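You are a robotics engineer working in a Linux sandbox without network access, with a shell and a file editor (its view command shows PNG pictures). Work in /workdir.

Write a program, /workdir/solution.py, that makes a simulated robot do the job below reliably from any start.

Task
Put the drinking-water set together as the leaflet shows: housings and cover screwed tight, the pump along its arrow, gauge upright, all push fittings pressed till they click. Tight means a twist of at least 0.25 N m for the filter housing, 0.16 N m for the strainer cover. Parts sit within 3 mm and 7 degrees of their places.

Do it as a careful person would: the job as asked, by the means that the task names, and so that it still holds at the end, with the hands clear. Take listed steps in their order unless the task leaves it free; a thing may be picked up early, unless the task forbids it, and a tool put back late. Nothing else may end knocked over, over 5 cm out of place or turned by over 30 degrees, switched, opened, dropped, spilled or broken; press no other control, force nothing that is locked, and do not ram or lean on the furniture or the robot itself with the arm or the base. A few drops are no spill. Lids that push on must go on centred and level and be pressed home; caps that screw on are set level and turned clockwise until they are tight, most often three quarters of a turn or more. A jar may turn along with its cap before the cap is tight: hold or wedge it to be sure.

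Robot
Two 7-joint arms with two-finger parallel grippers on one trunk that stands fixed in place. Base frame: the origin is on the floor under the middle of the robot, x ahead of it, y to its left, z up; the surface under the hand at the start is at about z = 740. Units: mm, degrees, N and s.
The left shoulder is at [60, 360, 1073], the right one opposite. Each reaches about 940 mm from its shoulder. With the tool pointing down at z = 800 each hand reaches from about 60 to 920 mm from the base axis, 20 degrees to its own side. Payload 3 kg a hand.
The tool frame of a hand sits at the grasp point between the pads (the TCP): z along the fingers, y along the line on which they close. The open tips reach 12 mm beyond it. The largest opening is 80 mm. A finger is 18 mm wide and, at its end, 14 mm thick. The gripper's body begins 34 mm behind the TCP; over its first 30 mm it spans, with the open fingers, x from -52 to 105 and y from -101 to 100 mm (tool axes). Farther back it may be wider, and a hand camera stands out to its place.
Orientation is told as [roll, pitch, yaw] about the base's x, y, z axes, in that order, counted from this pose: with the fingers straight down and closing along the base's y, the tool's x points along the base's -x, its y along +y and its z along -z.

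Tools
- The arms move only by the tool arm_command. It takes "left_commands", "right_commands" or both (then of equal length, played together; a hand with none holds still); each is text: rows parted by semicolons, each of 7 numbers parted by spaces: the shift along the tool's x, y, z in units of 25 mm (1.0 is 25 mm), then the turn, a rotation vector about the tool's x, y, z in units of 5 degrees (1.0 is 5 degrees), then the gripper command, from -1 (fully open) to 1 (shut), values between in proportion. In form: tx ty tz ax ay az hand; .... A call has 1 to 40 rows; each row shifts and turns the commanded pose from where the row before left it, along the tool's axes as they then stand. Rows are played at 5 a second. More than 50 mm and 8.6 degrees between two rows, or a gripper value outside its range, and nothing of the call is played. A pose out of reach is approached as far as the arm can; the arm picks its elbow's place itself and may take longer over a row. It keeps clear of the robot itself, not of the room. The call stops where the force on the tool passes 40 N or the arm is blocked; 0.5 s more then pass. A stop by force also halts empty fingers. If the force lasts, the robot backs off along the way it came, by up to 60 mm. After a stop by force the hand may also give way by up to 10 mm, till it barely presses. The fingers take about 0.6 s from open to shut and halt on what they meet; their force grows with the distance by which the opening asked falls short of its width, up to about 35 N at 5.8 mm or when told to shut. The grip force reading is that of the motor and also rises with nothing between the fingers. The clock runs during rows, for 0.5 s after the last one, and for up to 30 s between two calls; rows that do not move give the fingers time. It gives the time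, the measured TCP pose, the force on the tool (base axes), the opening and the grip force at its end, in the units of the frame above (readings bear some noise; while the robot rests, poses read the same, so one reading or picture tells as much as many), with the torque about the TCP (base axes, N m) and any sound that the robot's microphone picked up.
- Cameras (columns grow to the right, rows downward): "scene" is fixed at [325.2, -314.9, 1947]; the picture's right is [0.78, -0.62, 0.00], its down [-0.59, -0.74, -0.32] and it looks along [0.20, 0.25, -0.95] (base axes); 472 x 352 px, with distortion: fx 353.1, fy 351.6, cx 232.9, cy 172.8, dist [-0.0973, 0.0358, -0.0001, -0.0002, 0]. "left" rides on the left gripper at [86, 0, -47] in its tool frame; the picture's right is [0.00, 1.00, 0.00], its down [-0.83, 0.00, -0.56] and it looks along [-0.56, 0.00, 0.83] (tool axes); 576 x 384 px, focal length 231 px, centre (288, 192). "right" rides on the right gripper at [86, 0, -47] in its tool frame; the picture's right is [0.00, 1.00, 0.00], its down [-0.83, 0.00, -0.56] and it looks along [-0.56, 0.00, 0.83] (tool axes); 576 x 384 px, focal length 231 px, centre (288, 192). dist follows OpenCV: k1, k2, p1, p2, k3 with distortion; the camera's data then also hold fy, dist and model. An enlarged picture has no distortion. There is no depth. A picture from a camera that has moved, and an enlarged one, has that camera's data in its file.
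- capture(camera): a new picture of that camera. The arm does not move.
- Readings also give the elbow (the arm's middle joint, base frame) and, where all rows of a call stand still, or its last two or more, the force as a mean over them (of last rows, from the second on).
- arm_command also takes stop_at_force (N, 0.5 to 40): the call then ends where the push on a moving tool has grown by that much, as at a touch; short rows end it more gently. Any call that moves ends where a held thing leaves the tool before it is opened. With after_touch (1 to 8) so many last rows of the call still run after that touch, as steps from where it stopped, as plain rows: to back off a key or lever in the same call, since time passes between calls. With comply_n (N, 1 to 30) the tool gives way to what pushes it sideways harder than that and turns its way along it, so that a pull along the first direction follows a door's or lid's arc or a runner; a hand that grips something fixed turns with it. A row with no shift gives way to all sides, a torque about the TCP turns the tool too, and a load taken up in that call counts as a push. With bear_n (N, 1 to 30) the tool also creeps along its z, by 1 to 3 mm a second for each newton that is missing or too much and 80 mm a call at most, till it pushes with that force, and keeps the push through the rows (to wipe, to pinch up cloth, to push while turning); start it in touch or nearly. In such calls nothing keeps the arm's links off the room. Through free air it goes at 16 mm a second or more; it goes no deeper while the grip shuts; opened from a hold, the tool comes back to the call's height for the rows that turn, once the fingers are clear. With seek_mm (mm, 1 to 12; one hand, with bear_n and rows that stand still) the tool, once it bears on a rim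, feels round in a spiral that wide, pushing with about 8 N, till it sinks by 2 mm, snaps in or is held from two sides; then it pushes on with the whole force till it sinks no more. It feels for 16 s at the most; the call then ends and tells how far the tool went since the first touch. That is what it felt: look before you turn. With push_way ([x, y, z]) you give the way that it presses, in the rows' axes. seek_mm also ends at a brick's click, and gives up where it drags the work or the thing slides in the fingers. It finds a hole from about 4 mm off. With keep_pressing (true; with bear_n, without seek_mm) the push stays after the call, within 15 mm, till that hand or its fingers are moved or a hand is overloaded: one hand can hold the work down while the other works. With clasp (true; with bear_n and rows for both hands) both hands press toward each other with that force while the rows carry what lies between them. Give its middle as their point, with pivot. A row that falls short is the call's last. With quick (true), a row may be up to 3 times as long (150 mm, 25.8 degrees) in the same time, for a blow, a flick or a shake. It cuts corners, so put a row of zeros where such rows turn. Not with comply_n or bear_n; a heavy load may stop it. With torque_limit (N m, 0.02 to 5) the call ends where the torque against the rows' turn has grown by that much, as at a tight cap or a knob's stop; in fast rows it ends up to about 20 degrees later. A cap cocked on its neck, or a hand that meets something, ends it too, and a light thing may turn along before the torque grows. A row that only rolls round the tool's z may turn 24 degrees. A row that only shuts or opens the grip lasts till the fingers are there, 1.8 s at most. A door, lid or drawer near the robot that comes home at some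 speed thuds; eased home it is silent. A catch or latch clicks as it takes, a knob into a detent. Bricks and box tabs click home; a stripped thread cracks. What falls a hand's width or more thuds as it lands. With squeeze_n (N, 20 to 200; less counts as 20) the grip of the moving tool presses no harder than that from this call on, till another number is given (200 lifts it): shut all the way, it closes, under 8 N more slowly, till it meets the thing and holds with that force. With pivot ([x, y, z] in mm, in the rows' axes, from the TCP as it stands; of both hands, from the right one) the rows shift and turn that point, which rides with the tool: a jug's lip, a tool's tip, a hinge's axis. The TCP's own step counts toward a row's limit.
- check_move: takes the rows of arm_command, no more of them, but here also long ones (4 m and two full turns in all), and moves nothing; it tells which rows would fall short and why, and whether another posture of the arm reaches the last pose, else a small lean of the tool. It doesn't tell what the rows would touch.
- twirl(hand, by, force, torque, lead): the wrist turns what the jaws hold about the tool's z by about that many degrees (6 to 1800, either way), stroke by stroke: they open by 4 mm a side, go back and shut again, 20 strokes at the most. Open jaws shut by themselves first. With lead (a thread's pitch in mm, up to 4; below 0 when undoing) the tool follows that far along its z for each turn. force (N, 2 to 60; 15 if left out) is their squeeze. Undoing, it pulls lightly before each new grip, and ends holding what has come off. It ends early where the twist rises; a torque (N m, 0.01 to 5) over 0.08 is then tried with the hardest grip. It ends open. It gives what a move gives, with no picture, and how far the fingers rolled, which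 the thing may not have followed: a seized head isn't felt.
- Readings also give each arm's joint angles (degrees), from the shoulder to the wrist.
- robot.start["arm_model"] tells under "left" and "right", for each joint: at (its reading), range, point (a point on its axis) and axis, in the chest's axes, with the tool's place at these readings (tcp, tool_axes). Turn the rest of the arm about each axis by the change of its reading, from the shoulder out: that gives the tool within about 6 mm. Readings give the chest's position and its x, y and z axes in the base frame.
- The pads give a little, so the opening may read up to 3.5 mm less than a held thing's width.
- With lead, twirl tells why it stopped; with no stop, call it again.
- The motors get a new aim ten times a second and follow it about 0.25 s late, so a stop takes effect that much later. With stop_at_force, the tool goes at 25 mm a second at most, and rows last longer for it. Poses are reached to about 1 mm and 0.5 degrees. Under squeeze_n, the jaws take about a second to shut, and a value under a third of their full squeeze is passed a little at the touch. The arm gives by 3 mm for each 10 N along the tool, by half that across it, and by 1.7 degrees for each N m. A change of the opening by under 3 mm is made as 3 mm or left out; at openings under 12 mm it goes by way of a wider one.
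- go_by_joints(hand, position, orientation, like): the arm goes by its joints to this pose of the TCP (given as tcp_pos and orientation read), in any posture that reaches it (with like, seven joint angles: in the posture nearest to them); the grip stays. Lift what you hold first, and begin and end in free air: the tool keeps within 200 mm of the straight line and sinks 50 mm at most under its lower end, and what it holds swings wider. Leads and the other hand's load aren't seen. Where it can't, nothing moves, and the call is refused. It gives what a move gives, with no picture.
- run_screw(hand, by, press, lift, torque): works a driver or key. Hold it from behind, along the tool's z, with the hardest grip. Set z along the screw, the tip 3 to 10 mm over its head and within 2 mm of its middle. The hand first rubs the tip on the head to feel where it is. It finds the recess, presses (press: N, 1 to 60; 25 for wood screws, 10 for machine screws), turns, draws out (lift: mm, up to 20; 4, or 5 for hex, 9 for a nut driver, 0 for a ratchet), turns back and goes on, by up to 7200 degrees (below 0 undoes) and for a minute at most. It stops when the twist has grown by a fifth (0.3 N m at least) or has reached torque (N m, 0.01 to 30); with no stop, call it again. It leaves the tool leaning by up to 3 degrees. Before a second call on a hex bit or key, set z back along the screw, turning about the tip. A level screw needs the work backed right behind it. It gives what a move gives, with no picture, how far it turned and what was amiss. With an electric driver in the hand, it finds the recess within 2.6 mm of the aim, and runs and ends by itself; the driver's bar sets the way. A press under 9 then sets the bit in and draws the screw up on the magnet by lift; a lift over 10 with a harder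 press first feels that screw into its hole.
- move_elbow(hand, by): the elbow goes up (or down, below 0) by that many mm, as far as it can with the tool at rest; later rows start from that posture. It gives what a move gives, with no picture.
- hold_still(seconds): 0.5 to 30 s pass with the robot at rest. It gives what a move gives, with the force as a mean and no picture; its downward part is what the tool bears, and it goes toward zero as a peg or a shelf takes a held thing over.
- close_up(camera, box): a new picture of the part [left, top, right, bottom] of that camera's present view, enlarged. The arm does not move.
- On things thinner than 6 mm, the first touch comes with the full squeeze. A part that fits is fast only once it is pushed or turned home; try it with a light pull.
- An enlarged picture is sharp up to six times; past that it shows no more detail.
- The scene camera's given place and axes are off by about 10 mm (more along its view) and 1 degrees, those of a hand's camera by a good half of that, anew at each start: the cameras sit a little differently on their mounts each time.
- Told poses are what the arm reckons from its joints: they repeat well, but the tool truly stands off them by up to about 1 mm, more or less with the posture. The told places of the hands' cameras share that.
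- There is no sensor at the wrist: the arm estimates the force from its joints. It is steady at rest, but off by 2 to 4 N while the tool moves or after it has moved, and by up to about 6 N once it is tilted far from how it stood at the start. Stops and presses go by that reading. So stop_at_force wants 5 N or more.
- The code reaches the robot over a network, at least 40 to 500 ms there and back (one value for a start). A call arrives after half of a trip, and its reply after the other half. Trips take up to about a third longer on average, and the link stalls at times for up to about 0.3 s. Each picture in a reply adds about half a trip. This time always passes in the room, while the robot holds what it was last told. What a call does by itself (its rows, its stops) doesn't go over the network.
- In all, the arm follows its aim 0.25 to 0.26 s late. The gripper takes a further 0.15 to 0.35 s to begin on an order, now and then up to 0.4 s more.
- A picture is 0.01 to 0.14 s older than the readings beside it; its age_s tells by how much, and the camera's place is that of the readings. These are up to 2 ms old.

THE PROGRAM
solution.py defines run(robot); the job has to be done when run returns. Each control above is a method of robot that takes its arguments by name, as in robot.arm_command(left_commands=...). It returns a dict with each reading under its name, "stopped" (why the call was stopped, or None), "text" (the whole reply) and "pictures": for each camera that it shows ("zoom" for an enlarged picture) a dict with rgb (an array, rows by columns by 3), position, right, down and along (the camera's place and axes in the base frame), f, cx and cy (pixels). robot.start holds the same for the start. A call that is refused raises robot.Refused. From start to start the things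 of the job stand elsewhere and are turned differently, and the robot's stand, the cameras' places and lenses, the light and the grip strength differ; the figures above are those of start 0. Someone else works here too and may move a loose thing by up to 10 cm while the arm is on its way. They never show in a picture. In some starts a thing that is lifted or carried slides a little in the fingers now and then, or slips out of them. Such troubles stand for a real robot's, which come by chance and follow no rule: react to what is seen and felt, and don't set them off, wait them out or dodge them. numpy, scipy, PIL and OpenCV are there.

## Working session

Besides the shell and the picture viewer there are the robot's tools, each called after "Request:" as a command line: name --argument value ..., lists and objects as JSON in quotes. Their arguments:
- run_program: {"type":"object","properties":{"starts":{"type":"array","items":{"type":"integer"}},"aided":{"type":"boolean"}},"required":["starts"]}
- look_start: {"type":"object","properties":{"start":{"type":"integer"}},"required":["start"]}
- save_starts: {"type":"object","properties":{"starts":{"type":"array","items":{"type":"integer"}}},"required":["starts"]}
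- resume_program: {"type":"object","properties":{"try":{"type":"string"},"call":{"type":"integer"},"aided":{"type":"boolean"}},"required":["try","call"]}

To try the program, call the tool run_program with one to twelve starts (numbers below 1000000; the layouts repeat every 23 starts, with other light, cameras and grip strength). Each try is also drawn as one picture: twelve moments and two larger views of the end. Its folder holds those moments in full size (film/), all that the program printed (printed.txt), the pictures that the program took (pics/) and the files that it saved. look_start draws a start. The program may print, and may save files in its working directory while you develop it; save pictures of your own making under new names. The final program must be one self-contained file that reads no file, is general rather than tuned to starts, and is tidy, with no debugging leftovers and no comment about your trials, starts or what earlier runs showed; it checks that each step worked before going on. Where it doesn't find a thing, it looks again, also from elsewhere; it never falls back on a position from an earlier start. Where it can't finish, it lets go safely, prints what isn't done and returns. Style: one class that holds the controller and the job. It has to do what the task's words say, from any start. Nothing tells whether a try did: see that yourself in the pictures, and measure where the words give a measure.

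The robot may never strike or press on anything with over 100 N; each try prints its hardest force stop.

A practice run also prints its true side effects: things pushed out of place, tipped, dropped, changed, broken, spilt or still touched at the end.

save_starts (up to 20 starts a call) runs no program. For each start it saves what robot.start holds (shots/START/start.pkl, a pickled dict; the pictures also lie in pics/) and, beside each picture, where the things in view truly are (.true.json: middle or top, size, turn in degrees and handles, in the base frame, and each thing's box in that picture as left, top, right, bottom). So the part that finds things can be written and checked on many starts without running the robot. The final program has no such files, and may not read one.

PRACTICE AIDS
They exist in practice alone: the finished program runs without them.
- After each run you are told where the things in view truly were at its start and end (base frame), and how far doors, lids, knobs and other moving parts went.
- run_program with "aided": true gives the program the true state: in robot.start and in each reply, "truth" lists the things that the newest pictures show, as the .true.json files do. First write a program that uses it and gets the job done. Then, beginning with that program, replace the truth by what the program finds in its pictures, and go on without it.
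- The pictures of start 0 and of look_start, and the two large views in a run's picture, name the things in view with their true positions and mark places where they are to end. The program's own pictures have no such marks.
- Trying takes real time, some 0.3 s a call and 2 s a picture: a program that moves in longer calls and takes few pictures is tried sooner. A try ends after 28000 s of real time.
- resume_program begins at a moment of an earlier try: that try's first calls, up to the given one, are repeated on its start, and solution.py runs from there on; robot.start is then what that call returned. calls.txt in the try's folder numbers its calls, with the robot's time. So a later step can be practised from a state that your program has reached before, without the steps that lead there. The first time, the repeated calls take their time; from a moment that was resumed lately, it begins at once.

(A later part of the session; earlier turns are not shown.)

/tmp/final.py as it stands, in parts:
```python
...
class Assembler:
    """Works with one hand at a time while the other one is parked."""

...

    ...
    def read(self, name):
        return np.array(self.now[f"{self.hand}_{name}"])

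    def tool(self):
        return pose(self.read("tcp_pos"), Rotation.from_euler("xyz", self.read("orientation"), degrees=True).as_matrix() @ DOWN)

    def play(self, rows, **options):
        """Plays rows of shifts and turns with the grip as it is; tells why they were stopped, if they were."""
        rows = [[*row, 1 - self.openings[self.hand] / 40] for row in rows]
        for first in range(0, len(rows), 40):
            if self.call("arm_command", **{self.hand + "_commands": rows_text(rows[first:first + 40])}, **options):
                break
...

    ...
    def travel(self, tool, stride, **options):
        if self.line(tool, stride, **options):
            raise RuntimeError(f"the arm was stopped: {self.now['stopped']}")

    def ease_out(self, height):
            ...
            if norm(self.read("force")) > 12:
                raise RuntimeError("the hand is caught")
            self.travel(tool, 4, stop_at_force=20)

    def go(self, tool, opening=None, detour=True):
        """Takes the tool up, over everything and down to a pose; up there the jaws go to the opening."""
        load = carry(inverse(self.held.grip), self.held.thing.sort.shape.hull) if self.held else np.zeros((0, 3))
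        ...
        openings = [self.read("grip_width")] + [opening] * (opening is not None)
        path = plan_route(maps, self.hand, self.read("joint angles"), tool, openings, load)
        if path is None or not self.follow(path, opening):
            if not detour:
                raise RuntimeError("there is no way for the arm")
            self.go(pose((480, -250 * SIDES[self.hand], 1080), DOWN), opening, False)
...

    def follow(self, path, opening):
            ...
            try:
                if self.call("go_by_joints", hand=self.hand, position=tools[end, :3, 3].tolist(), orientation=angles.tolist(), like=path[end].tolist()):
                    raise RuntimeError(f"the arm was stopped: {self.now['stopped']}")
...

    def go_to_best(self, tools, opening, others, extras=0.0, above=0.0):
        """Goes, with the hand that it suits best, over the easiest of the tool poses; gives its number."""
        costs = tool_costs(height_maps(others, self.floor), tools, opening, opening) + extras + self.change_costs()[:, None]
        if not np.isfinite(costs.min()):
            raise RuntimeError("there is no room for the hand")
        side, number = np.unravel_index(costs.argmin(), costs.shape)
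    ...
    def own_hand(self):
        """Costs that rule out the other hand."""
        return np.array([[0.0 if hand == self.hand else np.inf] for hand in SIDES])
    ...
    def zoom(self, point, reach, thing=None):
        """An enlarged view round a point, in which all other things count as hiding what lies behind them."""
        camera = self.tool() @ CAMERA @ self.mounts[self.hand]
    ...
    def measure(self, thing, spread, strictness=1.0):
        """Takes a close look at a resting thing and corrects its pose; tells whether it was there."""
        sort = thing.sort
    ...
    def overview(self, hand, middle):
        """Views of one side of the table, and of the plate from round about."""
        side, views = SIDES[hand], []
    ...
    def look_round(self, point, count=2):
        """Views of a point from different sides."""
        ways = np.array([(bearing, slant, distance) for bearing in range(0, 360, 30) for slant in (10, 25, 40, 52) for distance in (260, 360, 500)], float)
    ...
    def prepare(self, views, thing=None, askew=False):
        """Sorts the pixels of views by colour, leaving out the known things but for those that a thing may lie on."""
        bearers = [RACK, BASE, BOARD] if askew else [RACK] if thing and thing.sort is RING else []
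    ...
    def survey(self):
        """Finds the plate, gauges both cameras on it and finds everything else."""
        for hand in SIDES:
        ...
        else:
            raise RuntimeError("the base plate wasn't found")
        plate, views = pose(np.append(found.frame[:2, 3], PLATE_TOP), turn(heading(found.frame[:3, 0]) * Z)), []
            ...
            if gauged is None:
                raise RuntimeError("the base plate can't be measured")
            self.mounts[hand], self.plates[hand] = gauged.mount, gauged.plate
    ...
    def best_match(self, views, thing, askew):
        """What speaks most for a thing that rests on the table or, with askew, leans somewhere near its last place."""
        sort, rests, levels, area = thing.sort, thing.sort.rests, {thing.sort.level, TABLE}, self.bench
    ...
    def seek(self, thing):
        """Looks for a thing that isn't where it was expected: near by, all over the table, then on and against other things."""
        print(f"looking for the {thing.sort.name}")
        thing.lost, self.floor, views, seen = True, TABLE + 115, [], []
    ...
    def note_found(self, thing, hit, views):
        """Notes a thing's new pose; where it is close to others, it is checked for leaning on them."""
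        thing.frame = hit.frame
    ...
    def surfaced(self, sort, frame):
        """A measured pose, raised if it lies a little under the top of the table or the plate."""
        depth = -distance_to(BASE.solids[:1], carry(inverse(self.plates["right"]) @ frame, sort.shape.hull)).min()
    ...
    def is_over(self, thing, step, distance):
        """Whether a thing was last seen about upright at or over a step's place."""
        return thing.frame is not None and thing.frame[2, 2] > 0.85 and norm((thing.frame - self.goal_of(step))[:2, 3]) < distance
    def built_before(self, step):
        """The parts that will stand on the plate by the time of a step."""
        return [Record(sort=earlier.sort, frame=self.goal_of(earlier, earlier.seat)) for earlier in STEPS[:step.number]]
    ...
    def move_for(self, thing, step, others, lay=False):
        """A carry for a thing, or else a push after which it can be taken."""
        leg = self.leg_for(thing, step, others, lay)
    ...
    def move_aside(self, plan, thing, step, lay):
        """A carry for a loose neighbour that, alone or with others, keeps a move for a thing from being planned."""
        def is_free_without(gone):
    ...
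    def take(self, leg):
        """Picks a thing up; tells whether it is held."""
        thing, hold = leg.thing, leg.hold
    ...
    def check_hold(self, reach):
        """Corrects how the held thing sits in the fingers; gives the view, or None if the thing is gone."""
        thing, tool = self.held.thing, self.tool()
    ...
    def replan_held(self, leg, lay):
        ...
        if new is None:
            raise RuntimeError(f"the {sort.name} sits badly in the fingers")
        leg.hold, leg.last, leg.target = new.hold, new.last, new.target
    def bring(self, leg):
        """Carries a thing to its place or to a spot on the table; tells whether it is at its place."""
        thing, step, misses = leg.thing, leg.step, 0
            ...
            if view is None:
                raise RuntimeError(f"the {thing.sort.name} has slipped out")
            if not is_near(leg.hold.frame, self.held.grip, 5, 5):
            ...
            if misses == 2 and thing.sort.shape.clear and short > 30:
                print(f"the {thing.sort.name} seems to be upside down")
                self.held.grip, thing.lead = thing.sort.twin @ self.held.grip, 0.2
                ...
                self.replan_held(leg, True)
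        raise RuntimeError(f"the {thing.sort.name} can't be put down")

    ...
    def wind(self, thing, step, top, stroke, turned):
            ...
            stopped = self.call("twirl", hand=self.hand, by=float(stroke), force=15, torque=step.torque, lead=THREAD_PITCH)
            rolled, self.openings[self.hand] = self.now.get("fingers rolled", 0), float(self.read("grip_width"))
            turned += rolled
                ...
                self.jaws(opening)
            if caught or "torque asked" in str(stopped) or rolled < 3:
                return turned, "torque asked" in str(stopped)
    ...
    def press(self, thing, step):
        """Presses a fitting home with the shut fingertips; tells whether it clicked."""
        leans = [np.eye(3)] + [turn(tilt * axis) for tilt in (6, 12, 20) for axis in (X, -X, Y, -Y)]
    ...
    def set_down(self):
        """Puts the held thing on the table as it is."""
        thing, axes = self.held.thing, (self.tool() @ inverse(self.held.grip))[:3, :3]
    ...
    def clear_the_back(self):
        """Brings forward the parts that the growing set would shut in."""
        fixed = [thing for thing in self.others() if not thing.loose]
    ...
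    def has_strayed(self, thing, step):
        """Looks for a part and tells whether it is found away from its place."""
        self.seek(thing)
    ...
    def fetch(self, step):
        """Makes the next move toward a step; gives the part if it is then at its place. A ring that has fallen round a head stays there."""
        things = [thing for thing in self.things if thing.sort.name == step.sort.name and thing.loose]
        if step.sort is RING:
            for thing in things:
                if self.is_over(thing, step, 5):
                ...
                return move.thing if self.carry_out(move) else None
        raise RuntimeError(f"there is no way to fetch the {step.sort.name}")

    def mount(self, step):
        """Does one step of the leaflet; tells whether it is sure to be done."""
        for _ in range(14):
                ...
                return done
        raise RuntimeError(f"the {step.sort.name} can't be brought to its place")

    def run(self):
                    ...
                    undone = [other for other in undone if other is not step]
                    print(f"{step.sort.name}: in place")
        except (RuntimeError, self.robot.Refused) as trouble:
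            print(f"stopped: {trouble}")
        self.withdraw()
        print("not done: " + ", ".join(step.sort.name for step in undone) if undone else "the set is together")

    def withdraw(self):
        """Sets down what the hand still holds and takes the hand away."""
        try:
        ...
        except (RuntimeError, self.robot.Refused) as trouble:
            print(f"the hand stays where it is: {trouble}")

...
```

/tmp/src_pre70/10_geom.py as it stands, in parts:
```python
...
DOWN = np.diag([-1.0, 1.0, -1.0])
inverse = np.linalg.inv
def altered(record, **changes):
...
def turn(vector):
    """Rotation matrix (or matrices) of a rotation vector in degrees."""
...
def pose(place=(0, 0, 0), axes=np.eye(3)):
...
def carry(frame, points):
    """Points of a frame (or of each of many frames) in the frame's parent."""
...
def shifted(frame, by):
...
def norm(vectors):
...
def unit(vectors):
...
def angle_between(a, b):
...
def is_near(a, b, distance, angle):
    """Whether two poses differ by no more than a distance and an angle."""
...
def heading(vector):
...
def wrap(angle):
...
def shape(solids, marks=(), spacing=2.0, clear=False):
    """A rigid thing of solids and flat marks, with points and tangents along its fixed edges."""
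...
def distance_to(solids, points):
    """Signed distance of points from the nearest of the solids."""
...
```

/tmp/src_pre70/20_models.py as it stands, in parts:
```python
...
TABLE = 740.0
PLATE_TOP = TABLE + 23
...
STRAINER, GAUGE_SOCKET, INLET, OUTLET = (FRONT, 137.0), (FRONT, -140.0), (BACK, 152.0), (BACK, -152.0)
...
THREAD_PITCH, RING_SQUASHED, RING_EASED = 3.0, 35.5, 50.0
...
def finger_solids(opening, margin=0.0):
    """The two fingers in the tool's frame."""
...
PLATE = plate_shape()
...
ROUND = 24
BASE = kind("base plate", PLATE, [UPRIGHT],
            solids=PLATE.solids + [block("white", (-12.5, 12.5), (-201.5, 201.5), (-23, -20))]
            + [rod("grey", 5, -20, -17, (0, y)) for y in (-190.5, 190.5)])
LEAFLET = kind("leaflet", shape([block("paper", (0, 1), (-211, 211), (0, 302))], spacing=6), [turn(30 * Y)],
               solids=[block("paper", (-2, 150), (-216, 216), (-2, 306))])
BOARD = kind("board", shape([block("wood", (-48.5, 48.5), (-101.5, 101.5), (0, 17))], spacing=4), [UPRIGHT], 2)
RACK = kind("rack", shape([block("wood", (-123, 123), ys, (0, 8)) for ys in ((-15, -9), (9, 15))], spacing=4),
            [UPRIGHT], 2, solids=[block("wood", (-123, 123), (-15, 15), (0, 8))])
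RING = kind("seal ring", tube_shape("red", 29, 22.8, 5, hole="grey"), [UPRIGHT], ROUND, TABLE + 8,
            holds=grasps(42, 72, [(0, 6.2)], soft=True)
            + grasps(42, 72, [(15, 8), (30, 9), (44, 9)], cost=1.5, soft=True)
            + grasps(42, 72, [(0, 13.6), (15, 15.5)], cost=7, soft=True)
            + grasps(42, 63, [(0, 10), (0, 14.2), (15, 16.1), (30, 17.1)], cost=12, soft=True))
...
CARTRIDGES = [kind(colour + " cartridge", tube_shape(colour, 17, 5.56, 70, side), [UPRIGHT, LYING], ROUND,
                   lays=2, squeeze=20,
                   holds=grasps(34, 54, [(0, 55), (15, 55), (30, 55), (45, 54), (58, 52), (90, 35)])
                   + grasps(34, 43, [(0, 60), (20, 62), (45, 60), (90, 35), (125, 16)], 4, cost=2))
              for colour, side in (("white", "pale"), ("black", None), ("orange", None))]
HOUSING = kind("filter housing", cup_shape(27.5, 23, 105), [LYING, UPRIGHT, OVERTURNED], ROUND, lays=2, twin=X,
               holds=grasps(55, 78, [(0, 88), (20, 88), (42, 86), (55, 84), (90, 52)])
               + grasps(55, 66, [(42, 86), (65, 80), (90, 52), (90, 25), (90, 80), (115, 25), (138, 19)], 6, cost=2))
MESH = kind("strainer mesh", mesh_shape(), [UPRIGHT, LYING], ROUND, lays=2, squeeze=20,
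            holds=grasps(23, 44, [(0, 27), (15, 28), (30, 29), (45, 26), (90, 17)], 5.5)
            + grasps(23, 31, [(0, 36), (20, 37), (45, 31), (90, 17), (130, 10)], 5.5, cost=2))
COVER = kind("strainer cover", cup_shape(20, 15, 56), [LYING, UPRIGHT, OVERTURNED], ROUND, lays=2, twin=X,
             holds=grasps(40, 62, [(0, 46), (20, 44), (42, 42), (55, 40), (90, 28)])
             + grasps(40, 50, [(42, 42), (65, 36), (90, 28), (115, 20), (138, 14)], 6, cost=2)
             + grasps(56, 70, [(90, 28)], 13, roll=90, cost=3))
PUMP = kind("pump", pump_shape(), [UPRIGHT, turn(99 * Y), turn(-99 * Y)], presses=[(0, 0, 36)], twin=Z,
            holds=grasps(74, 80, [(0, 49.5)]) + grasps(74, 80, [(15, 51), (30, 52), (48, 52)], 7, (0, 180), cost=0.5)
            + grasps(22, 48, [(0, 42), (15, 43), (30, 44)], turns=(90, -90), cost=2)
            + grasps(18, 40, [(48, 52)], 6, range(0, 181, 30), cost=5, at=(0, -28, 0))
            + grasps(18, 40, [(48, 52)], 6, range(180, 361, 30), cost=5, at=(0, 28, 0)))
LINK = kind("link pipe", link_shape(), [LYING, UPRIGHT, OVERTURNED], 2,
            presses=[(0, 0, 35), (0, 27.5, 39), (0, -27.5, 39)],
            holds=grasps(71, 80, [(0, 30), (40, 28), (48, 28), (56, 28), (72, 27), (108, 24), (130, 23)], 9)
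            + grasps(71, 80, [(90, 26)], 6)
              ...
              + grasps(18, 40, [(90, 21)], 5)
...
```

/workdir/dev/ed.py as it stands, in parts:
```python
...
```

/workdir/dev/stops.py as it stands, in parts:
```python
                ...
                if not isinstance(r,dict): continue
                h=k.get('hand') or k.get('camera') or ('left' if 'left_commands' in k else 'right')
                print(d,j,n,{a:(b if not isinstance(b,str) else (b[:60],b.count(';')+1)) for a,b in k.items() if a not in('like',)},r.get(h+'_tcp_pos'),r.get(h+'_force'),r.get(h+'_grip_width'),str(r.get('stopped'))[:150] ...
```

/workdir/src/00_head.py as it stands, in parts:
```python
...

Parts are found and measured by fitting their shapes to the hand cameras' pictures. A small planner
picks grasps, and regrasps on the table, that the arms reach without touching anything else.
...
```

```bash
cd /workdir; cat > src/70_job.py <<'EOF'
# ---------------------------------------------------------------- the controller and the job

SEARCH_ORDER = [BOARD, RING, RING, RING, RACK, PUMP, *CARTRIDGES[1:], LINK, LINK, *TAILS, GAUGE, CARTRIDGES[0], MESH,
                HOUSING, HOUSING, HOUSING, COVER]
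# Ways in which a thing may have slid or swung between the pads, in the tool's axes.
SLIDES = np.array([(x, 0, z, 0, 0, 0) for x, z in ((0, 0), (8, 0), (-8, 0), (0, 8), (-5, 15), (-14, 7))]
                  + [(0, 0, 0, 0, lean, 0) for lean in (12, -12)])
PARKS = {hand: pose((380, -520 * side, 1080), DOWN) for hand, side in SIDES.items()}


class Assembler:
    """Works with one hand at a time while the other one is parked."""

    def __init__(self, robot):
        self.robot, self.now = robot, robot.start
        self.hand, self.held, self.clicks = None, None, 0
        self.openings = dict.fromkeys(HANDS, 80.0)
        self.mounts, self.plates = dict.fromkeys(HANDS, np.eye(4)), {}
        self.things, self.floor, self.bench = [], TABLE + 115, None

    # ------------------------------------------------------------ moving

    def call(self, control, **arguments):
        """Works a control and counts the clicks heard; tells why it was stopped, if it was."""
        self.now = getattr(self.robot, control)(**arguments)
        self.clicks += "snap" in str(self.now.get("heard"))
        return self.now["stopped"]

    def read(self, name):
        return np.array(self.now[f"{self.hand}_{name}"])

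    def tool(self):
        axes = Rotation.from_euler("xyz", self.read("orientation"), degrees=True).as_matrix()
        return pose(self.read("tcp_pos"), axes @ DOWN)

    def play(self, rows, **options):
        """Plays rows of shifts and turns with the grip as it is; tells why they were stopped, if they were."""
        rows = [[*row, 1 - self.openings[self.hand] / 40] for row in rows]
        for first in range(0, len(rows), 40):
            if self.call("arm_command", **{self.hand + "_commands": rows_text(rows[first:first + 40])}, **options):
                break
        return self.now["stopped"]

    def line(self, tool, stride=30.0, **options):
        return self.play(rows_through([self.tool(), tool], stride), **options)

    def travel(self, tool, stride, **options):
        """A straight move through free air."""
        if self.line(tool, stride, **options):
            raise RuntimeError(f"the arm was stopped: {self.now['stopped']}")

    def settle(self, tool):
        for _ in range(3):
            if is_near(tool, self.tool(), 0.5, 0.35) or self.line(tool):
                break

    def bear_down(self, force, rows, **options):
        """Pushes straight down for so many rows."""
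        return self.play(np.zeros((rows, 6)), bear_n=force, push_way=(-self.tool()[2, :3]).tolist(), **options)

    def jaws(self, opening, **options):
        if opening != self.openings[self.hand]:
            self.openings[self.hand] = opening
            self.play(np.zeros((2, 6)), **options)

    def use(self, hand):
        if self.hand not in (None, hand):
            self.go(PARKS[self.hand])
        self.hand = hand

    def others(self, thing=None):
        return [other for other in self.things if other is not thing and not other.lost]

    def ease_out(self, height):
        """Lifts the hand slowly out of a place in which it may be caught; a push that dies away is no stop."""
        tool = shifted(self.tool(), height * Z)
        if self.line(tool, 4, stop_at_force=20):
            if norm(self.read("force")) > 12:
                raise RuntimeError("the hand is caught")
            self.travel(tool, 4, stop_at_force=20)

    def go(self, tool, opening=None, detour=True):
        """Takes the tool up, over everything and down to a pose; up there the jaws go to the opening."""
        load = carry(inverse(self.held.grip), self.held.thing.sort.shape.hull) if self.held else np.zeros((0, 3))
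        maps = height_maps(self.others(self.held and self.held.thing), max(self.floor, TABLE + 62))
        openings = [self.read("grip_width")] + [opening] * (opening is not None)
        path = plan_route(maps, self.hand, self.read("joint angles"), tool, openings, load)
        if path is not None and self.follow(path, opening):
            if not is_near(tool, self.tool(), 2, 1):
                self.travel(tool, 14)
        elif detour:
            self.go(pose((480, -250 * SIDES[self.hand], 1080), DOWN), opening, detour=False)
            self.go(tool, opening, detour=False)
        else:
            raise RuntimeError("there is no way for the arm")

    def follow(self, path, opening):
        """Goes up to the start of a way and along it in nearly straight pieces; tells whether it got there."""
        tools, start = arm_at(self.hand, path).tool, 0
        rise = tools[0, 2, 3] - self.tool()[2, 3]
        if rise > 4:
            self.travel(shifted(self.tool(), rise * Z), 30)
        if opening is not None:
            self.jaws(opening)
        for end in straight_pieces(tools[:, :3, 3]):
            angles = Rotation.from_matrix(tools[end, :3, :3] @ DOWN).as_euler("xyz", degrees=True)
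            try:
                if self.call("go_by_joints", hand=self.hand, position=tools[end, :3, 3].tolist(),
                             orientation=angles.tolist(), like=path[end].tolist()):
                    raise RuntimeError(f"the arm was stopped: {self.now['stopped']}")
            except self.robot.Refused:
                self.play(rows_through([self.tool(), *tools[end:start:-3][::-1]], 30))
            if not is_near(tools[end], self.tool(), 12, 6):
                return False
            start = end
        return True

    def go_to_best(self, tools, opening, others, extras=0.0, above=0.0):
        """Goes, with the hand that it suits best, over the easiest of the tool poses; gives its number."""
        maps = height_maps(others, self.floor)
        costs = tool_costs(maps, tools, opening, opening) + extras + self.change_costs()[:, None]
        if not np.isfinite(costs.min()):
            raise RuntimeError("there is no room for the hand")
        side, number = np.unravel_index(costs.argmin(), costs.shape)
        self.use(HANDS[side])
        self.go(shifted(tools[number], above * Z), None if self.held else opening)
        return number

    def can_reach(self, tools, opening, others):
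        """Which of the tool poses this hand can come down to."""
        return np.isfinite(tool_costs(height_maps(others, self.floor), tools, opening, opening)[HANDS.index(self.hand)])

    def change_costs(self):
        return np.array([0.0 if hand == self.hand else 0.8 for hand in HANDS])

    def own_hand(self):
        """Costs that rule out the other hand."""
        return np.array([[0.0 if hand == self.hand else np.inf] for hand in HANDS])

    # ------------------------------------------------------------ looking

    def view_of(self, picture):
        view = make_view(picture, self.mounts[self.hand])
        view.blockers = [(finger_solids(self.read("grip_width"), 1.5), self.tool())]
        return view

    def look(self):
        return self.view_of(self.robot.capture(camera=self.hand)["pictures"][self.hand])

    def zoom(self, point, reach, thing=None):
        """An enlarged view round a point, in which all other things count as hiding what lies behind them."""
        camera = self.tool() @ CAMERA @ self.mounts[self.hand]
        half = np.clip(FOCAL * reach / norm(point - camera[:3, 3]), 32, PICTURE[1] / 2) * PICTURE / PICTURE[1]
        centre = np.clip(pixels(Record(camera=camera, f=FOCAL, centre=PICTURE / 2), point), half, PICTURE - half)
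        box = [int(value) for value in np.r_[centre - half, centre + half]]
        view = self.view_of(self.robot.close_up(camera=self.hand, box=box)["pictures"]["zoom"])
        view.blockers += blockers_of(other for other in self.others(thing) if norm(other.frame[:3, 3] - point) < 300)
        return view

    def measure(self, thing, spread, strictness=1.0):
        """Takes a close look at a resting thing and corrects its pose; tells whether it was there."""
        sort = thing.sort
        view = self.zoom(middle_of(thing), 1.25 * sort.shape.reach + 10, thing)
        fits = fit_twins([view], sort, thing.frame, spread)
        lead = thing.lead + fits[0].score - fits[-1].score
        fit = fits[0] if lead >= 0 else fits[-1]
        if sort is GAUGE:
            fit = fit_part([view], sort, face_label(view, fit.frame), spread)
        seen = fit.score > sort.plain * strictness
        if seen:
            thing.frame, thing.lead = self.surfaced(sort, fit.frame), min(abs(lead), 0.1)
        return seen

    def seat_error(self, view, step, thing):
        """The motion from where a step's place is taken to be to where this hand sees it, behind a thing."""
        blockers = [blocker for blocker in view.blockers if blocker[0] is not BASE.solids] + blockers_of([thing])
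        plate = self.plates[self.hand]
        fit = fit_pose([altered(view, blockers=blockers)], PLATE, plate, (1.2, 1.2, 0.6, 0.05, 0.05, 0.1),
                       pivot=carry(plate, (*step.at, 20)), spans=(4, 2, 1.5), contrast=7.0, guesses=100)
        return (fit.frame if fit.score > 0.3 else plate) @ inverse(self.plates["right"])

    def overview(self, hand, middle):
        """Views of one side of the table, and of the plate from round about."""
        side, views = SIDES[hand], []
        sights = [((500, middle[1] - 20 * side, TABLE), 10, 8, 390), ((500, middle[1] - 380 * side, TABLE), 0, 5, 420),
                  ((800, middle[1] - 380 * side, TABLE), 0, 32, 470), ((820, middle[1] - 80 * side, TABLE), 12, 30, 440),
                  (middle, -20, 48, 260), (middle, 70, 40, 270), (middle, 130, 20, 290)]
        self.use(hand)
        for point, bearing, slant, distance in sights:
            wanted = np.array([bearing * side, slant, distance])
            easiest = (wanted[0] + wrap(heading(point - SHOULDERS[hand]) - wanted[0]), 52, distance + 150)
            tools = np.array([looking(point, *way) for way in np.linspace(wanted, easiest, 7)])
            possible = self.can_reach(tools, 80, self.others())
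            if possible.any():
                self.go(tools[possible.argmax()], 80.0)
                views.append(self.look())
        return views

    def look_round(self, point, count=2):
        """Views of a point from different sides."""
        ways = np.array(list(product(range(0, 360, 30), (10, 25, 40, 52), (260, 360, 500))), float)
        tools, views = np.array([looking(point, *way) for way in ways]), []
        target = Record(camera=pose(np.append(point[:2], TABLE + 12)), blockers=blockers_of(self.others()))
        extras = ways[:, 1] / 30 + ways[:, 2] / 100 + 4 * blocked(target, (tools @ CAMERA)[:, :3, 3])
        for _ in range(count):
            number = self.go_to_best(tools, 80.0, self.others(), extras)
            extras = extras + 3 * ramp(np.abs(wrap(ways[:, 0] - ways[number, 0])), 90, 0)
            views.append(self.look())
        return views

    def prepare(self, views, thing=None, askew=False):
        """Sorts the pixels of views by colour, leaving out the known things but for those that a thing may lie on."""
        bearers = [RACK, BASE, BOARD] if askew else [RACK] if thing and thing.sort is RING else []
        fixtures = [other for other in self.others(thing) if other.sort.name in (BASE.name, LEAFLET.name, BOARD.name)]
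        for view in views:
            view.blockers[1:] = blockers_of(fixtures)
            paint(view, self.bench)
        for other in self.others(thing):
            if not any(other.sort is sort for sort in bearers):
                set_aside(views, other.sort.solids, other.frame)
        return views

    def locate_plate(self):
        """The plate's rough pose."""
        for point in ((560, -60, TABLE), (640, -200, TABLE), (640, 100, TABLE)):
            self.go(looking(point, 10, 10, 400))
            view = self.look()
            found = fit_plate(view, find_plate(view))
            if found:
                return pose(np.append(found.frame[:2, 3], PLATE_TOP), turn(heading(found.frame[:3, 0]) * Z))
        raise RuntimeError("the base plate wasn't found")

    def gauge_camera(self, hand, plate):
        """Measures the plate and how this hand's camera sits on its mount; gives its views of the table."""
        views = self.overview(hand, plate[:3, 3])
        gauged = calibrate(views, plate)
        if gauged is None:
            raise RuntimeError("the base plate can't be measured")
        self.mounts[hand], self.plates[hand] = gauged.mount, gauged.plate
        return [altered(view, camera=view.told @ gauged.mount) for view in views[:4]]

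    def survey(self):
        """Finds the plate, gauges both cameras on it and finds everything else."""
        for hand in HANDS:
            self.use(hand)
        plate = self.locate_plate()
        views = self.gauge_camera("right", plate) + self.gauge_camera("left", plate)
        self.bench = plate[:2, 3] + np.array([(-410, -675), (420, 675)])
        self.note(BASE, self.plates["right"])
        self.note(LEAFLET, find_leaflet(self.prepare(views), plate).frame)
        self.prepare(views)
        for sort in SEARCH_ORDER:
            hit = match(views, sort, sort.rests[:1 + sort.shape.clear], sort.level, self.bench)
            if hit and not hit.sure:
                views += self.prepare(self.look_round(hit.frame[:3, 3]))
            if not (hit and hit.sure):
                hit = match(views, sort, sort.rests, sort.level, self.bench)
            self.note(sort, hit.frame if hit and hit.sure else None)
            if hit and hit.sure:
                set_aside(views, sort.solids, hit.frame)
        self.floor = TABLE

    def note(self, sort, frame):
        """Begins the record of a thing.

        faint: it shows badly from close by; askew: it leans on something; lead: how much better it has fitted than
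        its reverse; failed: tool poses from which it couldn't be taken; doubts: extra costs of its modes.
        """
        self.things.append(Record(sort=sort, frame=frame, lost=frame is None, loose=bool(sort.holds),
                                  faint=False, askew=False, lead=0.0, failed=[], doubts=Counter()))

    def best_match(self, views, thing, askew):
        """What speaks most for a thing that rests on the table or, with askew, leans somewhere near its last place."""
        sort, rests, levels, area = thing.sort, thing.sort.rests, {thing.sort.level, TABLE}, self.bench
        if askew:
            leans = [tilt * axis for tilt in (-45, -30, -15, 15, 30, 45) for axis in (Y, X)[:1 + (sort.spins < ROUND)]]
            rests = rests + [turn(lean) @ rest for lean in leans for rest in rests]
            levels, area = (TABLE, PLATE_TOP, PLATE_TOP + 15), thing.frame[:2, 3] + np.array([[-220], [220]])
        hits = (match(views, sort, rests, level, area, askew) for level in levels)
        return max(filter(None, hits), key=merit, default=None)

    def seek(self, thing):
        """Looks for a thing that isn't where it was: near by, all over the table, then on and against other things."""
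        print(f"looking for the {thing.sort.name}")
        hands = sorted(HANDS, key=lambda hand: thing.frame is None or norm(thing.frame[:3, 3] - SHOULDERS[hand]))
        thing.lost, self.floor, views, seen = True, TABLE + 115, [], []
        try:
            for stage in hands if thing.frame is None else ["near", *hands, "askew"]:
                askew = stage == "askew"
                if stage in hands:
                    views += self.prepare(self.overview(stage, self.plates[stage][:3, 3]), thing)
                else:
                    seen = [np.append(thing.frame[:2, 3], TABLE)]
                    views = self.prepare(self.look_round(seen[0], 2 + askew), thing, askew)
                hit = self.best_match(views, thing, askew)
                if hit and all(norm(hit.frame[:3, 3] - point) > 100 for point in seen):
                    seen.append(hit.frame[:3, 3])
                    views += self.prepare(self.look_round(seen[-1]), thing, askew)
                    hit = self.best_match(views, thing, askew)
                if hit and hit.sure:
                    self.note_found(thing, hit, views)
                    break
        finally:
            self.floor = TABLE

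    def note_found(self, thing, hit, views):
        """Notes a thing's new pose; where it is close to others, it is checked for leaning on them."""
        thing.frame = hit.frame
        if not hit.askew and headroom(height_maps(self.others(), floor=0)[2:3], body_points(thing)) < 0:
            leaning = self.best_match(self.prepare(views, thing, True), thing, True)
            if leaning and leaning.sure and merit(leaning) > merit(hit) + 0.2:
                hit = leaning
        thing.frame, thing.askew, thing.lost, thing.lead = self.surfaced(thing.sort, hit.frame), hit.askew, False, 0.0
        if thing.sort is GAUGE and thing.frame[2, 2] < 0.95:
            thing.sort = FALLEN_GAUGE

    def surfaced(self, sort, frame):
        """A measured pose, raised if it lies a little under the top of the table or the plate."""
        depth = -distance_to(BASE.solids[:1], carry(inverse(self.plates["right"]) @ frame, sort.shape.hull)).min()
        return on_table(sort, shifted(frame, np.clip(depth, 0, 3) * Z))

    # ------------------------------------------------------------ deciding

    def goal_of(self, step, height=None):
        """The pose of a step's part at a height over the plate; without one, where it is let go."""
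        return self.plates["right"] @ pose((*step.at, step.release if height is None else height))

    def is_over(self, thing, step, distance):
        """Whether a thing was last seen about upright at or over a step's place."""
        if thing.frame is None:
            return False
        return thing.frame[2, 2] > 0.85 and norm((thing.frame - self.goal_of(step))[:2, 3]) < distance

    def built_before(self, step):
        """The parts that will stand on the plate by the time of a step."""
        return [Record(sort=earlier.sort, frame=self.goal_of(earlier, earlier.seat)) for earlier in STEPS[:step.number]]

    def leg_for(self, thing, step, others, lay=False):
        """The next carry of a thing toward a step's place; with lay, one that ends on the table."""
        start = pick_costs(others, thing)
        doubts = [thing.doubts[mode] for mode in range(len(start.costs))]
        starting = start.costs + doubts + np.repeat(self.change_costs(), len(start.holds))
        others = others + self.built_before(step) * lay
        leg = plan_leg(others, thing.sort, start.holds, starting, self.goal_of(step), lay)
        return leg and altered(leg, thing=thing, step=step, tool=start.tools[leg.mode], act=self.bring)

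    def move_for(self, thing, step, others, lay=False):
        """A carry for a thing, or else a push after which it can be taken."""
        leg = self.leg_for(thing, step, others, lay)
        if leg or np.isfinite(pick_cost(others, thing)) or hull_of(thing)[:, 2].min() > TABLE + 12:
            return leg
        push = plan_push(others, thing)
        return push and altered(push, thing=thing, last=False, act=self.shove)

    def move_aside(self, plan, thing, step, lay):
        """A carry for a loose neighbour that, alone or with others, keeps a move for a thing from being planned."""
        def is_free_without(gone):
            rest = [other for other in self.others(thing) if not any(other is one for one in gone)]
            return plan(thing, step, rest, lay)

        places = np.array([thing.frame[:3, 3], self.goal_of(step)[:3, 3]])
        loose = [other for other in self.others(thing) if other.loose]
        near = sorted(loose, key=lambda other: norm(other.frame[:3, 3] - places).min())[:4]
        if not is_free_without(near):
            return None
        in_the_way = [other for other in near if is_free_without([other])] or near
        legs = (self.leg_for(other, last_step(other.sort), self.others(other), lay=True) for other in in_the_way)
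        return next(filter(None, legs), None)

    def next_move(self, things, step, lay=False):
        """The best next move for any of the like things, for a neighbour in their way, or out of a tight place."""
        legs = [self.leg_for(thing, step, self.others(thing), lay) for thing in things]
        if any(legs):
            return min(filter(None, legs), key=lambda leg: leg.cost)
        for thing, plan in product(things, (self.leg_for, self.move_for)):
            move = plan(thing, step, self.others(thing), lay) or self.move_aside(plan, thing, step, lay)
            if move:
                return move
        return next(filter(None, map(self.pluck_for, things)), None)

    def pluck_for(self, thing):
        pluck = plan_pluck(self.others(thing), thing)
        return pluck and altered(pluck, thing=thing, mode=None, last=False, act=self.pluck)

    # ------------------------------------------------------------ handling

    def approach(self, move, opening):
        """Comes over a thing and checks on it; gives the tool's pose for the move, or None if a new plan is needed."""
        thing, expected, middle = move.thing, move.thing.frame, middle_of(move.thing)
        self.use(move.hand)
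        self.go(shifted(backed_off(move.tool), 35 * Z), opening)
        spread = (4, 4, 2, 3, 3, 5) if thing.askew else (4, 4, 0.7, 0.3, 0.3, 5)
        if not self.measure(thing, spread, strictness=0.6 if thing.faint else 1.4):
            self.seek(thing)
            thing.faint = norm(middle_of(thing) - middle) < 8
            return None
        tool = thing.frame @ inverse(expected) @ move.tool
        leeway = (5, 7) if self.can_reach(tool[None], opening, self.others(thing))[0] else (1.2, 1.5)
        return tool if is_near(expected, thing.frame, *leeway) else None

    def shove(self, push):
        """Pushes a thing along the table and looks where it has got to."""
        tool = self.approach(push, push.opening)
        if tool is None:
            return
        tool = pose(np.append(tool[:2, 3], push.tool[2, 3]), push.tool[:3, :3])
        self.line(shifted(tool, 60 * Z))
        self.line(tool, 5, stop_at_force=10)
        if self.tool()[2, 3] < tool[2, 3] + 3:
            way = push.end[:3, 3] - push.tool[:3, 3]
            self.line(shifted(self.tool(), way), 4, stop_at_force=14)
            self.line(shifted(self.tool(), -4 * unit(way)))
            push.thing.frame = push.target
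        self.line(shifted(self.tool(), 70 * Z))
        self.seek(push.thing)

    def pluck(self, move):
        """Lifts a thing out of a tight place onto the table and looks how it lies there."""
        if self.take(move):
            self.set_down()
            self.seek(move.thing)

    def take(self, leg):
        """Picks a thing up; tells whether it is held."""
        thing, hold = leg.thing, leg.hold
        tool = self.approach(leg, hold.opening)
        if tool is None:
            return False
        thing.faint = False
        self.line(backed_off(tool))
        self.settle(backed_off(tool))
        for _ in range(2):
            if not self.line(tool, 5, stop_at_force=9):
                self.settle(tool)
                break
        if is_near(tool, self.tool(), 3, 3):
            grip = hold.frame @ pose((inverse(tool) @ self.tool())[:3, 3] * (1, 0, 1))
            if hold.shut and self.is_over(thing, last_step(MESH), 11):
                self.lift_off_strainer()
            self.jaws(hold.shut, squeeze_n=thing.sort.squeeze)
            if abs(self.read("grip_width") - hold.width + 1) < hold.leeway:
                self.held, thing.askew = Record(thing=thing, grip=grip, width=self.read("grip_width")), False
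                self.travel(backed_off(self.tool(), 15), 5)
                return True
            self.jaws(hold.opening)
        thing.failed.append(tool)
        self.line(backed_off(self.tool()))
        return False

    def lift_off_strainer(self):
        tool, head = self.tool(), carry(self.plates[self.hand], (*STRAINER, 0))
        tool = shifted(tool, ((head - tool[:3, 3]) @ tool[:3, 1]) * tool[:3, 1] * (1, 1, 0))
        self.line(tool, 3, stop_at_force=9)
        self.jaws(43.0, squeeze_n=RING.squeeze)
        self.line(shifted(tool, 14 * Z), 4)

    def is_empty(self):
        return self.read("grip_width") < self.held.width - 6

    def check_hold(self):
        """Corrects how the held thing sits in the fingers; gives the view, or None if the thing is gone."""
        thing, tool, in_hand = self.held.thing, self.tool(), inverse(self.held.grip)
        sort, thing.frame = thing.sort, tool @ in_hand
        if self.is_empty():
            return None
        view = self.zoom(middle_of(thing) - 12.5 * Z, 1.15 * sort.shape.reach + 20.5, thing)
        squash = np.diag([1, self.held.width / (2 * sort.solids[0].half[0]) if sort is RING else 1, 1, 1])
        fit = fit_held(view, sort, tool, in_hand @ squash, thing.lead)
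        if sort is RING and fit.score < 0.4:
            return None
        if fit.score > sort.plain:
            thing.frame = fit.frame @ inverse(squash)
            self.held.grip = inverse(thing.frame) @ tool
        return view

    def replan_held(self, leg, lay):
        """Plans the rest of a carry anew, for the thing as it now sits in the fingers."""
        sort = leg.thing.sort
        holds = [altered(leg.hold, frame=self.held.grip)] + sort.holds
        starting = np.where(np.arange(2 * len(holds)) == len(holds) * HANDS.index(self.hand), 0, np.inf)
        new = plan_leg(self.others(leg.thing), sort, holds, starting, self.goal_of(leg.step), lay)
        if new is None:
            raise RuntimeError(f"the {sort.name} sits badly in the fingers")
        leg.hold, leg.last, leg.target = new.hold, new.last, new.target

    def bring(self, leg):
        """Carries a thing to its place or to a spot on the table; tells whether it is at its place."""
        thing, step, misses = leg.thing, leg.step, 0
        if not self.take(leg):
            return False
        for _ in range(8):
            hover = step.entry + 8 - step.release if leg.last else 20
            self.go(shifted(leg.target @ self.held.grip, hover * Z))
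            view = self.check_hold()
            if view is None:
                raise RuntimeError(f"the {thing.sort.name} has slipped out")
            if not is_near(leg.hold.frame, self.held.grip, 5, 5):
                self.replan_held(leg, lay=not leg.last)
                continue
            target = self.seat_error(view, step, thing) @ leg.target if leg.last else leg.target
            put = self.slip_on if leg.last and thing.sort is RING else self.lower
            short = put(target @ self.held.grip, hover, feel=misses > 0)
            if self.is_empty():
                raise RuntimeError(f"the {thing.sort.name} has slipped out")
            if short < 3 or not leg.last:
                thing.frame = target
                self.let_go(leg.hold.release)
                return leg.last
            self.line(shifted(target @ self.held.grip, hover * Z), 8)
            misses += 1
            self.reconsider(leg, misses, short)
        raise RuntimeError(f"the {thing.sort.name} can't be put down")

    def reconsider(self, leg, misses, short):
        """Sends a held thing back to the table once it has stopped short of its place too often."""
        thing = leg.thing
        if misses == 2 and thing.sort.shape.clear and short > 30:
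            print(f"the {thing.sort.name} seems to be upside down")
            self.held.grip, thing.lead = thing.sort.twin @ self.held.grip, 0.2
            self.replan_held(leg, lay=True)
        elif misses == 3:
            thing.doubts[leg.mode] += 6
            self.replan_held(leg, lay=True)

    def lower(self, tool, hover, feel=False):
        """Sets the held thing straight down, with feel feeling round for the way in; gives how far it fell short."""
        self.settle(shifted(tool, hover * Z))
        if hover > 40 and not self.line(shifted(tool, 14 * Z), 4, stop_at_force=8):
            self.settle(shifted(tool, 14 * Z))
        for attempt in range(2):
            if attempt and feel:
                self.bear_down(8, rows=2, seek_mm=4)
            self.line(shifted(self.tool(), (tool[2, 3] - 3 - self.tool()[2, 3]) * Z), 2, stop_at_force=7)
            if self.tool()[2, 3] < tool[2, 3] + 3:
                break
        return self.tool()[2, 3] - tool[2, 3]

    def slip_on(self, tool, hover, feel):
        """Lets a ring grow nearly round just over its head and guides it on; gives how far it fell short."""
        short = self.lower(shifted(tool, 11 * Z), hover - 11, feel)
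        if short < 3:
            self.jaws(RING_EASED)
            self.line(shifted(tool, -3 * Z), 2, stop_at_force=7)
        return short

    def let_go(self, opening):
        """Opens the jaws and leaves. Beside a cup they first sink a little, which strips it off a clinging pad."""
        thing, tool, self.held = self.held.thing, self.tool(), None
        self.jaws(opening)
        if thing.sort.shape.clear:
            room = headroom(height_maps(self.others())[:1], hand_points(tool[None], opening)).item()
            self.line(shifted(tool, -np.clip(room - 2, 2, 8) * Z), 3, stop_at_force=9)
        self.line(backed_off(tool), 12)
        self.line(shifted(self.tool(), 25 * Z))

    def set_down(self):
        """Puts the held thing on the table as it is."""
        thing, axes = self.held.thing, (self.tool() @ inverse(self.held.grip))[:3, :3]
        opening = min(80.0, float(self.held.width) + (38 if thing.sort is RING else 16))
        tools = lay_poses(height_maps(self.others(thing)), altered(thing.sort, rests=[axes], spins=1)) @ self.held.grip
        tools = shifted(tools, max(0, TABLE + 2 - hand_points(tools[:1], opening)[..., 2].min()) * Z)
        self.lower(tools[self.go_to_best(tools, opening, self.others(thing), self.own_hand(), above=45)], 45)
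        thing.frame = self.tool() @ inverse(self.held.grip)
        self.let_go(opening)

    # ------------------------------------------------------------ making fast

    def tuck(self, thing, step):
        """Strokes a ring that hangs on its head down, a fingertip on its high side; tells whether it lies flat."""
        seat, yaws = thing.frame, np.arange(0, 360, 15)
        tools, tried = self.goal_of(step, step.seat) @ pose(17.5 * Z, about(2, yaws) @ DOWN), np.zeros(len(yaws))
        for attempt in range(12):
            view = self.zoom(seat[:3, 3], 50, thing)
            flat, hanging = fit_part([view], RING, seat, (1.5, 1.5, 1.5, 1, 1, 0.1)), fit_hanging(view, seat)
            if flat.score > max(0.38, hanging.score) and is_near(seat, flat.frame, 3, 4):
                return True
            if hanging.score < 0.38 and attempt > 2:
                break
            high = unit(-hanging.frame[:3, 2] * (1, 1, 0))
            extras = tried + 6 * np.abs(tools[:, :3, 0] @ high)
            number = self.go_to_best(tools, 47.0, self.others(thing), extras, above=35)
            tried[number] += 2
            tool = pose(seat[:3, 3] + 17.5 * Z - high, tools[number, :3, :3])
            self.settle(shifted(tool, 22 * Z))
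            if self.line(shifted(tool, -2 * Z), 2, stop_at_force=9) and self.tool()[2, 3] > tool[2, 3] + 4:
                drag = [*(high @ tool[:3, :3] * 0.7 / 25), 0, 0, 0]
                self.play(np.outer([0, 0, 1, 1, 1, 1, 0, 0, 0, -1, -1, -1, -1], drag), bear_n=16)
            self.jaws(54.0)
            self.line(shifted(tool, 50 * Z), 10)
        return False

    def screw(self, thing, step):
        """Turns a cup down till it is tight, coming anew if the hand is thrown off; tells whether it is tight."""
        hold, yaws, turned = thing.sort.holds[0], np.arange(0, 360, 10), 0.0
        tools, opening = self.goal_of(step) @ pose(axes=about(2, yaws)) @ hold.frame, hold.width + 18.0
        lowest = shifted(tools, (step.seat - step.release) * Z)
        free = headroom(height_maps(self.others(thing), filled=thing)[:1], hand_points(lowest, opening))[0] > 0
        arcs = np.array([np.abs(wrap(yaws[~free] - yaw)).min(initial=110) - 10 for yaw in yaws])
        seventh = np.array([posture(hand, lowest).joints[:, 6] for hand in HANDS])
        arcs = np.minimum(arcs, np.minimum(seventh - LIMITS[0, 6], LIMITS[1, 6] - seventh) - 35)
        extras = np.where(arcs >= 20, -arcs / 15, np.inf)
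        for _ in range(5):
            number = self.go_to_best(lowest, opening, self.others(thing), extras, above=55)
            extras[:, number] += 1
            arc = arcs[HANDS.index(self.hand), number]
            view = self.zoom(carry(self.plates[self.hand], (*step.at, 20)), 110, thing)
            top = self.seat_error(view, step, thing) @ tools[number] @ pose(axes=turn(-arc * Z))
            turned, tight = self.wind(thing, step, top, 2 * arc, turned)
            self.ease_out(55)
            if tight and turned > 0.8 * step.turns:
                return True
        return False

    def wind(self, thing, step, top, stroke, turned):
        """Comes down round a cup and turns it stroke by stroke; gives its whole turn and whether it is tight."""
        def start():
            return shifted(top, -THREAD_PITCH * min(turned, step.turns) / 360 * Z)

        opening = self.openings[self.hand]
        self.line(shifted(start(), 40 * Z))
        self.line(start(), 5, stop_at_force=9)
        while turned < 2 * step.turns and is_near(start(), self.tool(), 4, 3):
            self.settle(start())
            self.call("twirl", hand=self.hand, by=float(stroke), force=15, torque=step.torque, lead=THREAD_PITCH)
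            rolled, tight = self.now.get("fingers rolled", 0), "torque asked" in str(self.now["stopped"])
            turned, self.openings[self.hand] = turned + rolled, float(self.read("grip_width"))
            caught = norm((self.tool() - top)[:2, 3]) > 3.5 and not self.rock_loose(thing, top, opening - 6)
            if self.openings[self.hand] < opening - 5 and not caught:
                self.jaws(opening)
            if caught or tight or rolled < 3:
                return turned, tight
            self.play(np.tile([0, 0, 0, 0, 0, -rolled / 50], (10, 1)))
            self.line(start())
        return turned, False

    def rock_loose(self, thing, top, opening):
        """Rocks the hand, toward where it has more room, till a clinging pad comes off a cup; tells whether it did."""
        self.jaws(opening)
        tilted = self.tool() @ pose(axes=about(1, np.array([-12, 12])))
        side = (-1, 1)[headroom(height_maps(self.others(thing))[:1], hand_points(tilted, opening)).argmax()]
        for angle in (9, 14, 20):
            if self.play(np.outer([side] * angle + [-side] * angle, [0, 0, 0, 0, 0.2, 0])):
                break
            if norm((self.tool() - top)[:2, 3]) < 2.5:
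                return True
        return False

    def press(self, thing, step):
        """Presses a fitting home with the shut fingertips; tells whether it clicked."""
        leans = [np.eye(3)] + [turn(tilt * axis) for tilt in (6, 12, 20) for axis in (X, -X, Y, -Y)]
        axes = np.array([turn(yaw * Z) @ DOWN @ lean for yaw in range(0, 360, 15) for lean in leans])
        tilts, steady = angle_between(axes[:, :, 2], -Z), True
        for point in thing.sort.presses * 2:
            if self.clicks or not steady:
                break
            top = carry(self.goal_of(step, step.seat), point)
            tools = pose(top - 12.3 * axes[:, :, 2], axes)
            clear = headroom(height_maps([thing])[:1], hand_points(shifted(tools, 9 * Z), 0))[0] > 0
            tool = tools[self.go_to_best(tools, 0.0, self.others(thing), np.where(clear, tilts / 6, np.inf), above=20)]
            steady = self.push_home(self.seat_error(self.zoom(top - 25 * Z, 70, thing), step, thing) @ tool)
            if not steady:
                self.jaws(24.0)
            self.ease_out(25)
        return self.clicks > 0

    def push_home(self, tool):
        """Pushes harder and harder till there is a click; tells whether the fingertips met the part and stayed on it."""
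        self.settle(shifted(tool, 15 * Z))
        steady = self.line(shifted(tool, -8 * Z), 2, stop_at_force=6)
        for force in (16, 24, 30):
            if steady and not self.clicks:
                steady = not self.bear_down(force, rows=8) and self.read("grip_width") < 0.5
        return steady

    # ------------------------------------------------------------ the job

    def carry_out(self, move):
        """Makes a move; tells whether the thing is now at its place, or has fallen there as far as can be seen."""
        try:
            return move.act(move)
        except RuntimeError as mishap:
            print(mishap)
        self.play(np.zeros((3, 6)))
        if self.held and self.check_hold():
            move.thing.doubts[move.mode] += 4
            self.set_down()
            return False
        self.held = None
        self.seek(move.thing)
        if move.last and self.is_over(move.thing, move.step, 20 if move.thing.lost else 5):
            move.thing.frame = move.target
            return True
        return False

    def clear_the_back(self):
        """Brings forward the parts that the growing set would shut in."""
        fixed, loose = ([thing for thing in self.others() if thing.loose == wanted] for wanted in (False, True))
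        for thing in sorted(loose, key=lambda thing: -thing.sort.shape.reach):
            step = last_step(thing.sort)
            later = fixed + self.built_before(step)
            for _ in range(7):
                if thing.lost or pick_cost(later, thing) < min(pick_cost(fixed, thing), 20) + 1.5:
                    break
                move = self.next_move([thing], step, lay=True)
                if move is None:
                    break
                self.carry_out(move)

    def fetch(self, step):
        """Makes the next move toward a step; gives the part if it is then at its place.

        A ring that has fallen round a head stays there.
        """
        things = [thing for thing in self.things if thing.sort.name == step.sort.name and thing.loose]
        if step.sort is RING:
            for thing in things:
                if self.is_over(thing, step, 5):
                    thing.frame = self.goal_of(step)
                    return thing
            heads = [other for other in STEPS if other.sort is RING]
            things = [thing for thing in things if not any(self.is_over(thing, head, 5) for head in heads)]
        for sought in [None] + things:
            if sought:
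                self.seek(sought)
            move = self.next_move([thing for thing in things if not thing.lost], step)
            if move:
                return move.thing if self.carry_out(move) else None
        raise RuntimeError(f"there is no way to fetch the {step.sort.name}")

    def fasten(self, thing, step):
        """Makes a part fast that was let go at its place; tells whether it is, or gives None to have it taken again."""
        thing.sort = step.sort
        seat = thing.frame = shifted(thing.frame, (step.landing - step.release) * Z)
        if step.finish in (None, "press"):
            seen = self.measure(thing, (1.5, 1.5, 1.5, 1, 1, 2))
            if not is_near(seat, thing.frame, 4, 5) or (not seen and self.has_strayed(thing, step)):
                return None
        if step.finish is None:
            return not thing.lost
        if getattr(self, step.finish)(thing, step):
            return True
        return None if not thing.lost and self.has_strayed(thing, step) else False

    def has_strayed(self, thing, step):
        """Looks for a part and tells whether it is found away from its place."""
        self.seek(thing)
        return not (thing.lost or self.is_over(thing, step, 5))

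    def mount(self, step):
        """Does one step of the leaflet; tells whether it is sure to be done."""
        for _ in range(14):
            self.clicks = 0
            thing = self.fetch(step)
            done = thing and self.fasten(thing, step)
            if done is not None:
                thing.frame, thing.loose, thing.lost = self.goal_of(step, step.seat), False, False
                return done
        raise RuntimeError(f"the {step.sort.name} can't be brought to its place")

    def withdraw(self):
        """Sets down what the hand still holds and takes the hand away."""
        try:
            self.ease_out(25)
            if self.held:
                self.set_down()
            self.go(PARKS[self.hand])
        except (RuntimeError, self.robot.Refused) as trouble:
            print(f"the hand stays where it is: {trouble}")

    def run(self):
        """Does the leaflet's steps in their order and tells what isn't done."""
        undone = list(STEPS)
        try:
            self.survey()
            self.clear_the_back()
            for step in STEPS:
                if self.mount(step):
                    undone = [other for other in undone if other is not step]
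                    print(f"{step.sort.name}: in place")
                else:
                    print(f"{step.sort.name}: put on, but not seen or felt to be home")
        except (RuntimeError, self.robot.Refused) as trouble:
            print(f"stopped: {trouble}")
        self.withdraw()
        print("not done: " + ", ".join(step.sort.name for step in undone) if undone else "the set is together")


def run(robot):
    Assembler(robot).run()
EOF
python3 - <<'EOF'
import sys; sys.path.insert(0,'/workdir/dev')
from ed import sub
sub('60','''                  band([(46, 12), (23, 104), (-23, 104), (-46, 12), (-43, -20), (-24, -41), (0, -47), (24, -41), (43, -20)],
                       -160, -104, 14, axis=2),''','''                  band([(46, 12), (23, 104), (-23, 104), (-46, 12),
                        (-43, -20), (-24, -41), (0, -47), (24, -41), (43, -20)], -160, -104, 14, axis=2),''')
EOF
awk 'length>120{print FILENAME": "FNR": "length}' src/*.py; cat dev/extra_082.py | head -40; ls /tmp/unused.py
```

```text
src/70_job.py: 186: 121
src/70_job.py: 667: 121
_N=[0]

# ---- dev: injected drops
_rng = [None]
_oldtake = Assembler.take
def _take(s, leg):
    r = _oldtake(s, leg)
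    if _rng[0] is None: _rng[0] = np.random.default_rng(int(abs(s.robot.start['left_tcp_pos'][0] * 10) + SALT + abs(s.mounts['left'][0, 3]) * 100))
    g, th = _rng[0], leg.thing
    p, most, where = next((v for k, v in DROPS.items() if k in th.sort.name), (0, 0, ''))
    if r and getattr(th, 'drops', 0) < most and g.uniform() < p and leg.last:
        th.drops = getattr(th, 'drops', 0) + 1
        a, b = th.frame[:3, 3], leg.target[:3, 3]
        for _ in range(200):
            u = g.uniform(0, 1); q = a + u * (b - a) + g.normal(0, 8, 3)
            l = np.abs(carry(inverse(s.plates['right']), q)[:2])
            if (where == 'plate') == (l[0] < 95 and l[1] < 190): break
        tool = (leg.target @ s.held.grip) if u > .5 else s.tool()
        tool = pose(tool[:3, 3] + (q - (tool @ inverse(s.held.grip))[:3, 3]), tool[:3, :3])
        pts = np.concatenate([hand_points(tool[None], 80), carry((tool @ inverse(s.held.grip))[None], th.sort.shape.hull)], 1)
        tool = shifted(tool, (g.uniform(14, 34) - headroom(height_maps(s.others(th), TABLE + 62)[-1:], pts).item()) * Z)
        s.go(tool)
        w = s.openings[s.hand]; s.jaws(80.0); s.play(np.zeros((3, 6))); s.jaws(w)
        print('DROPPED', th.sort.name, (tool @ inverse(s.held.grip))[:3, 3], 'c=%d' % _N[0])
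        raise RuntimeError('injected')
    return r
Assembler.take = _take
_oldmount = Assembler.mount
def _mount(s, step):
    try: return _oldmount(s, step)
    except RuntimeError as e:
        print('stopped: GAVE UP', e)
        if s.held or step.sort is PUMP: raise
        ths = [t for t in s.things if t.sort.name == step.sort.name and t.loose]
        ths[0].loose = False
        return False
Assembler.mount = _mount
_oldprint = print
def print(*a):
    if str(a[0]).startswith(('DROPPED', 'injected', 'looking', 'the arm was stopped: stopped in row')):
/tmp/unused.py
```

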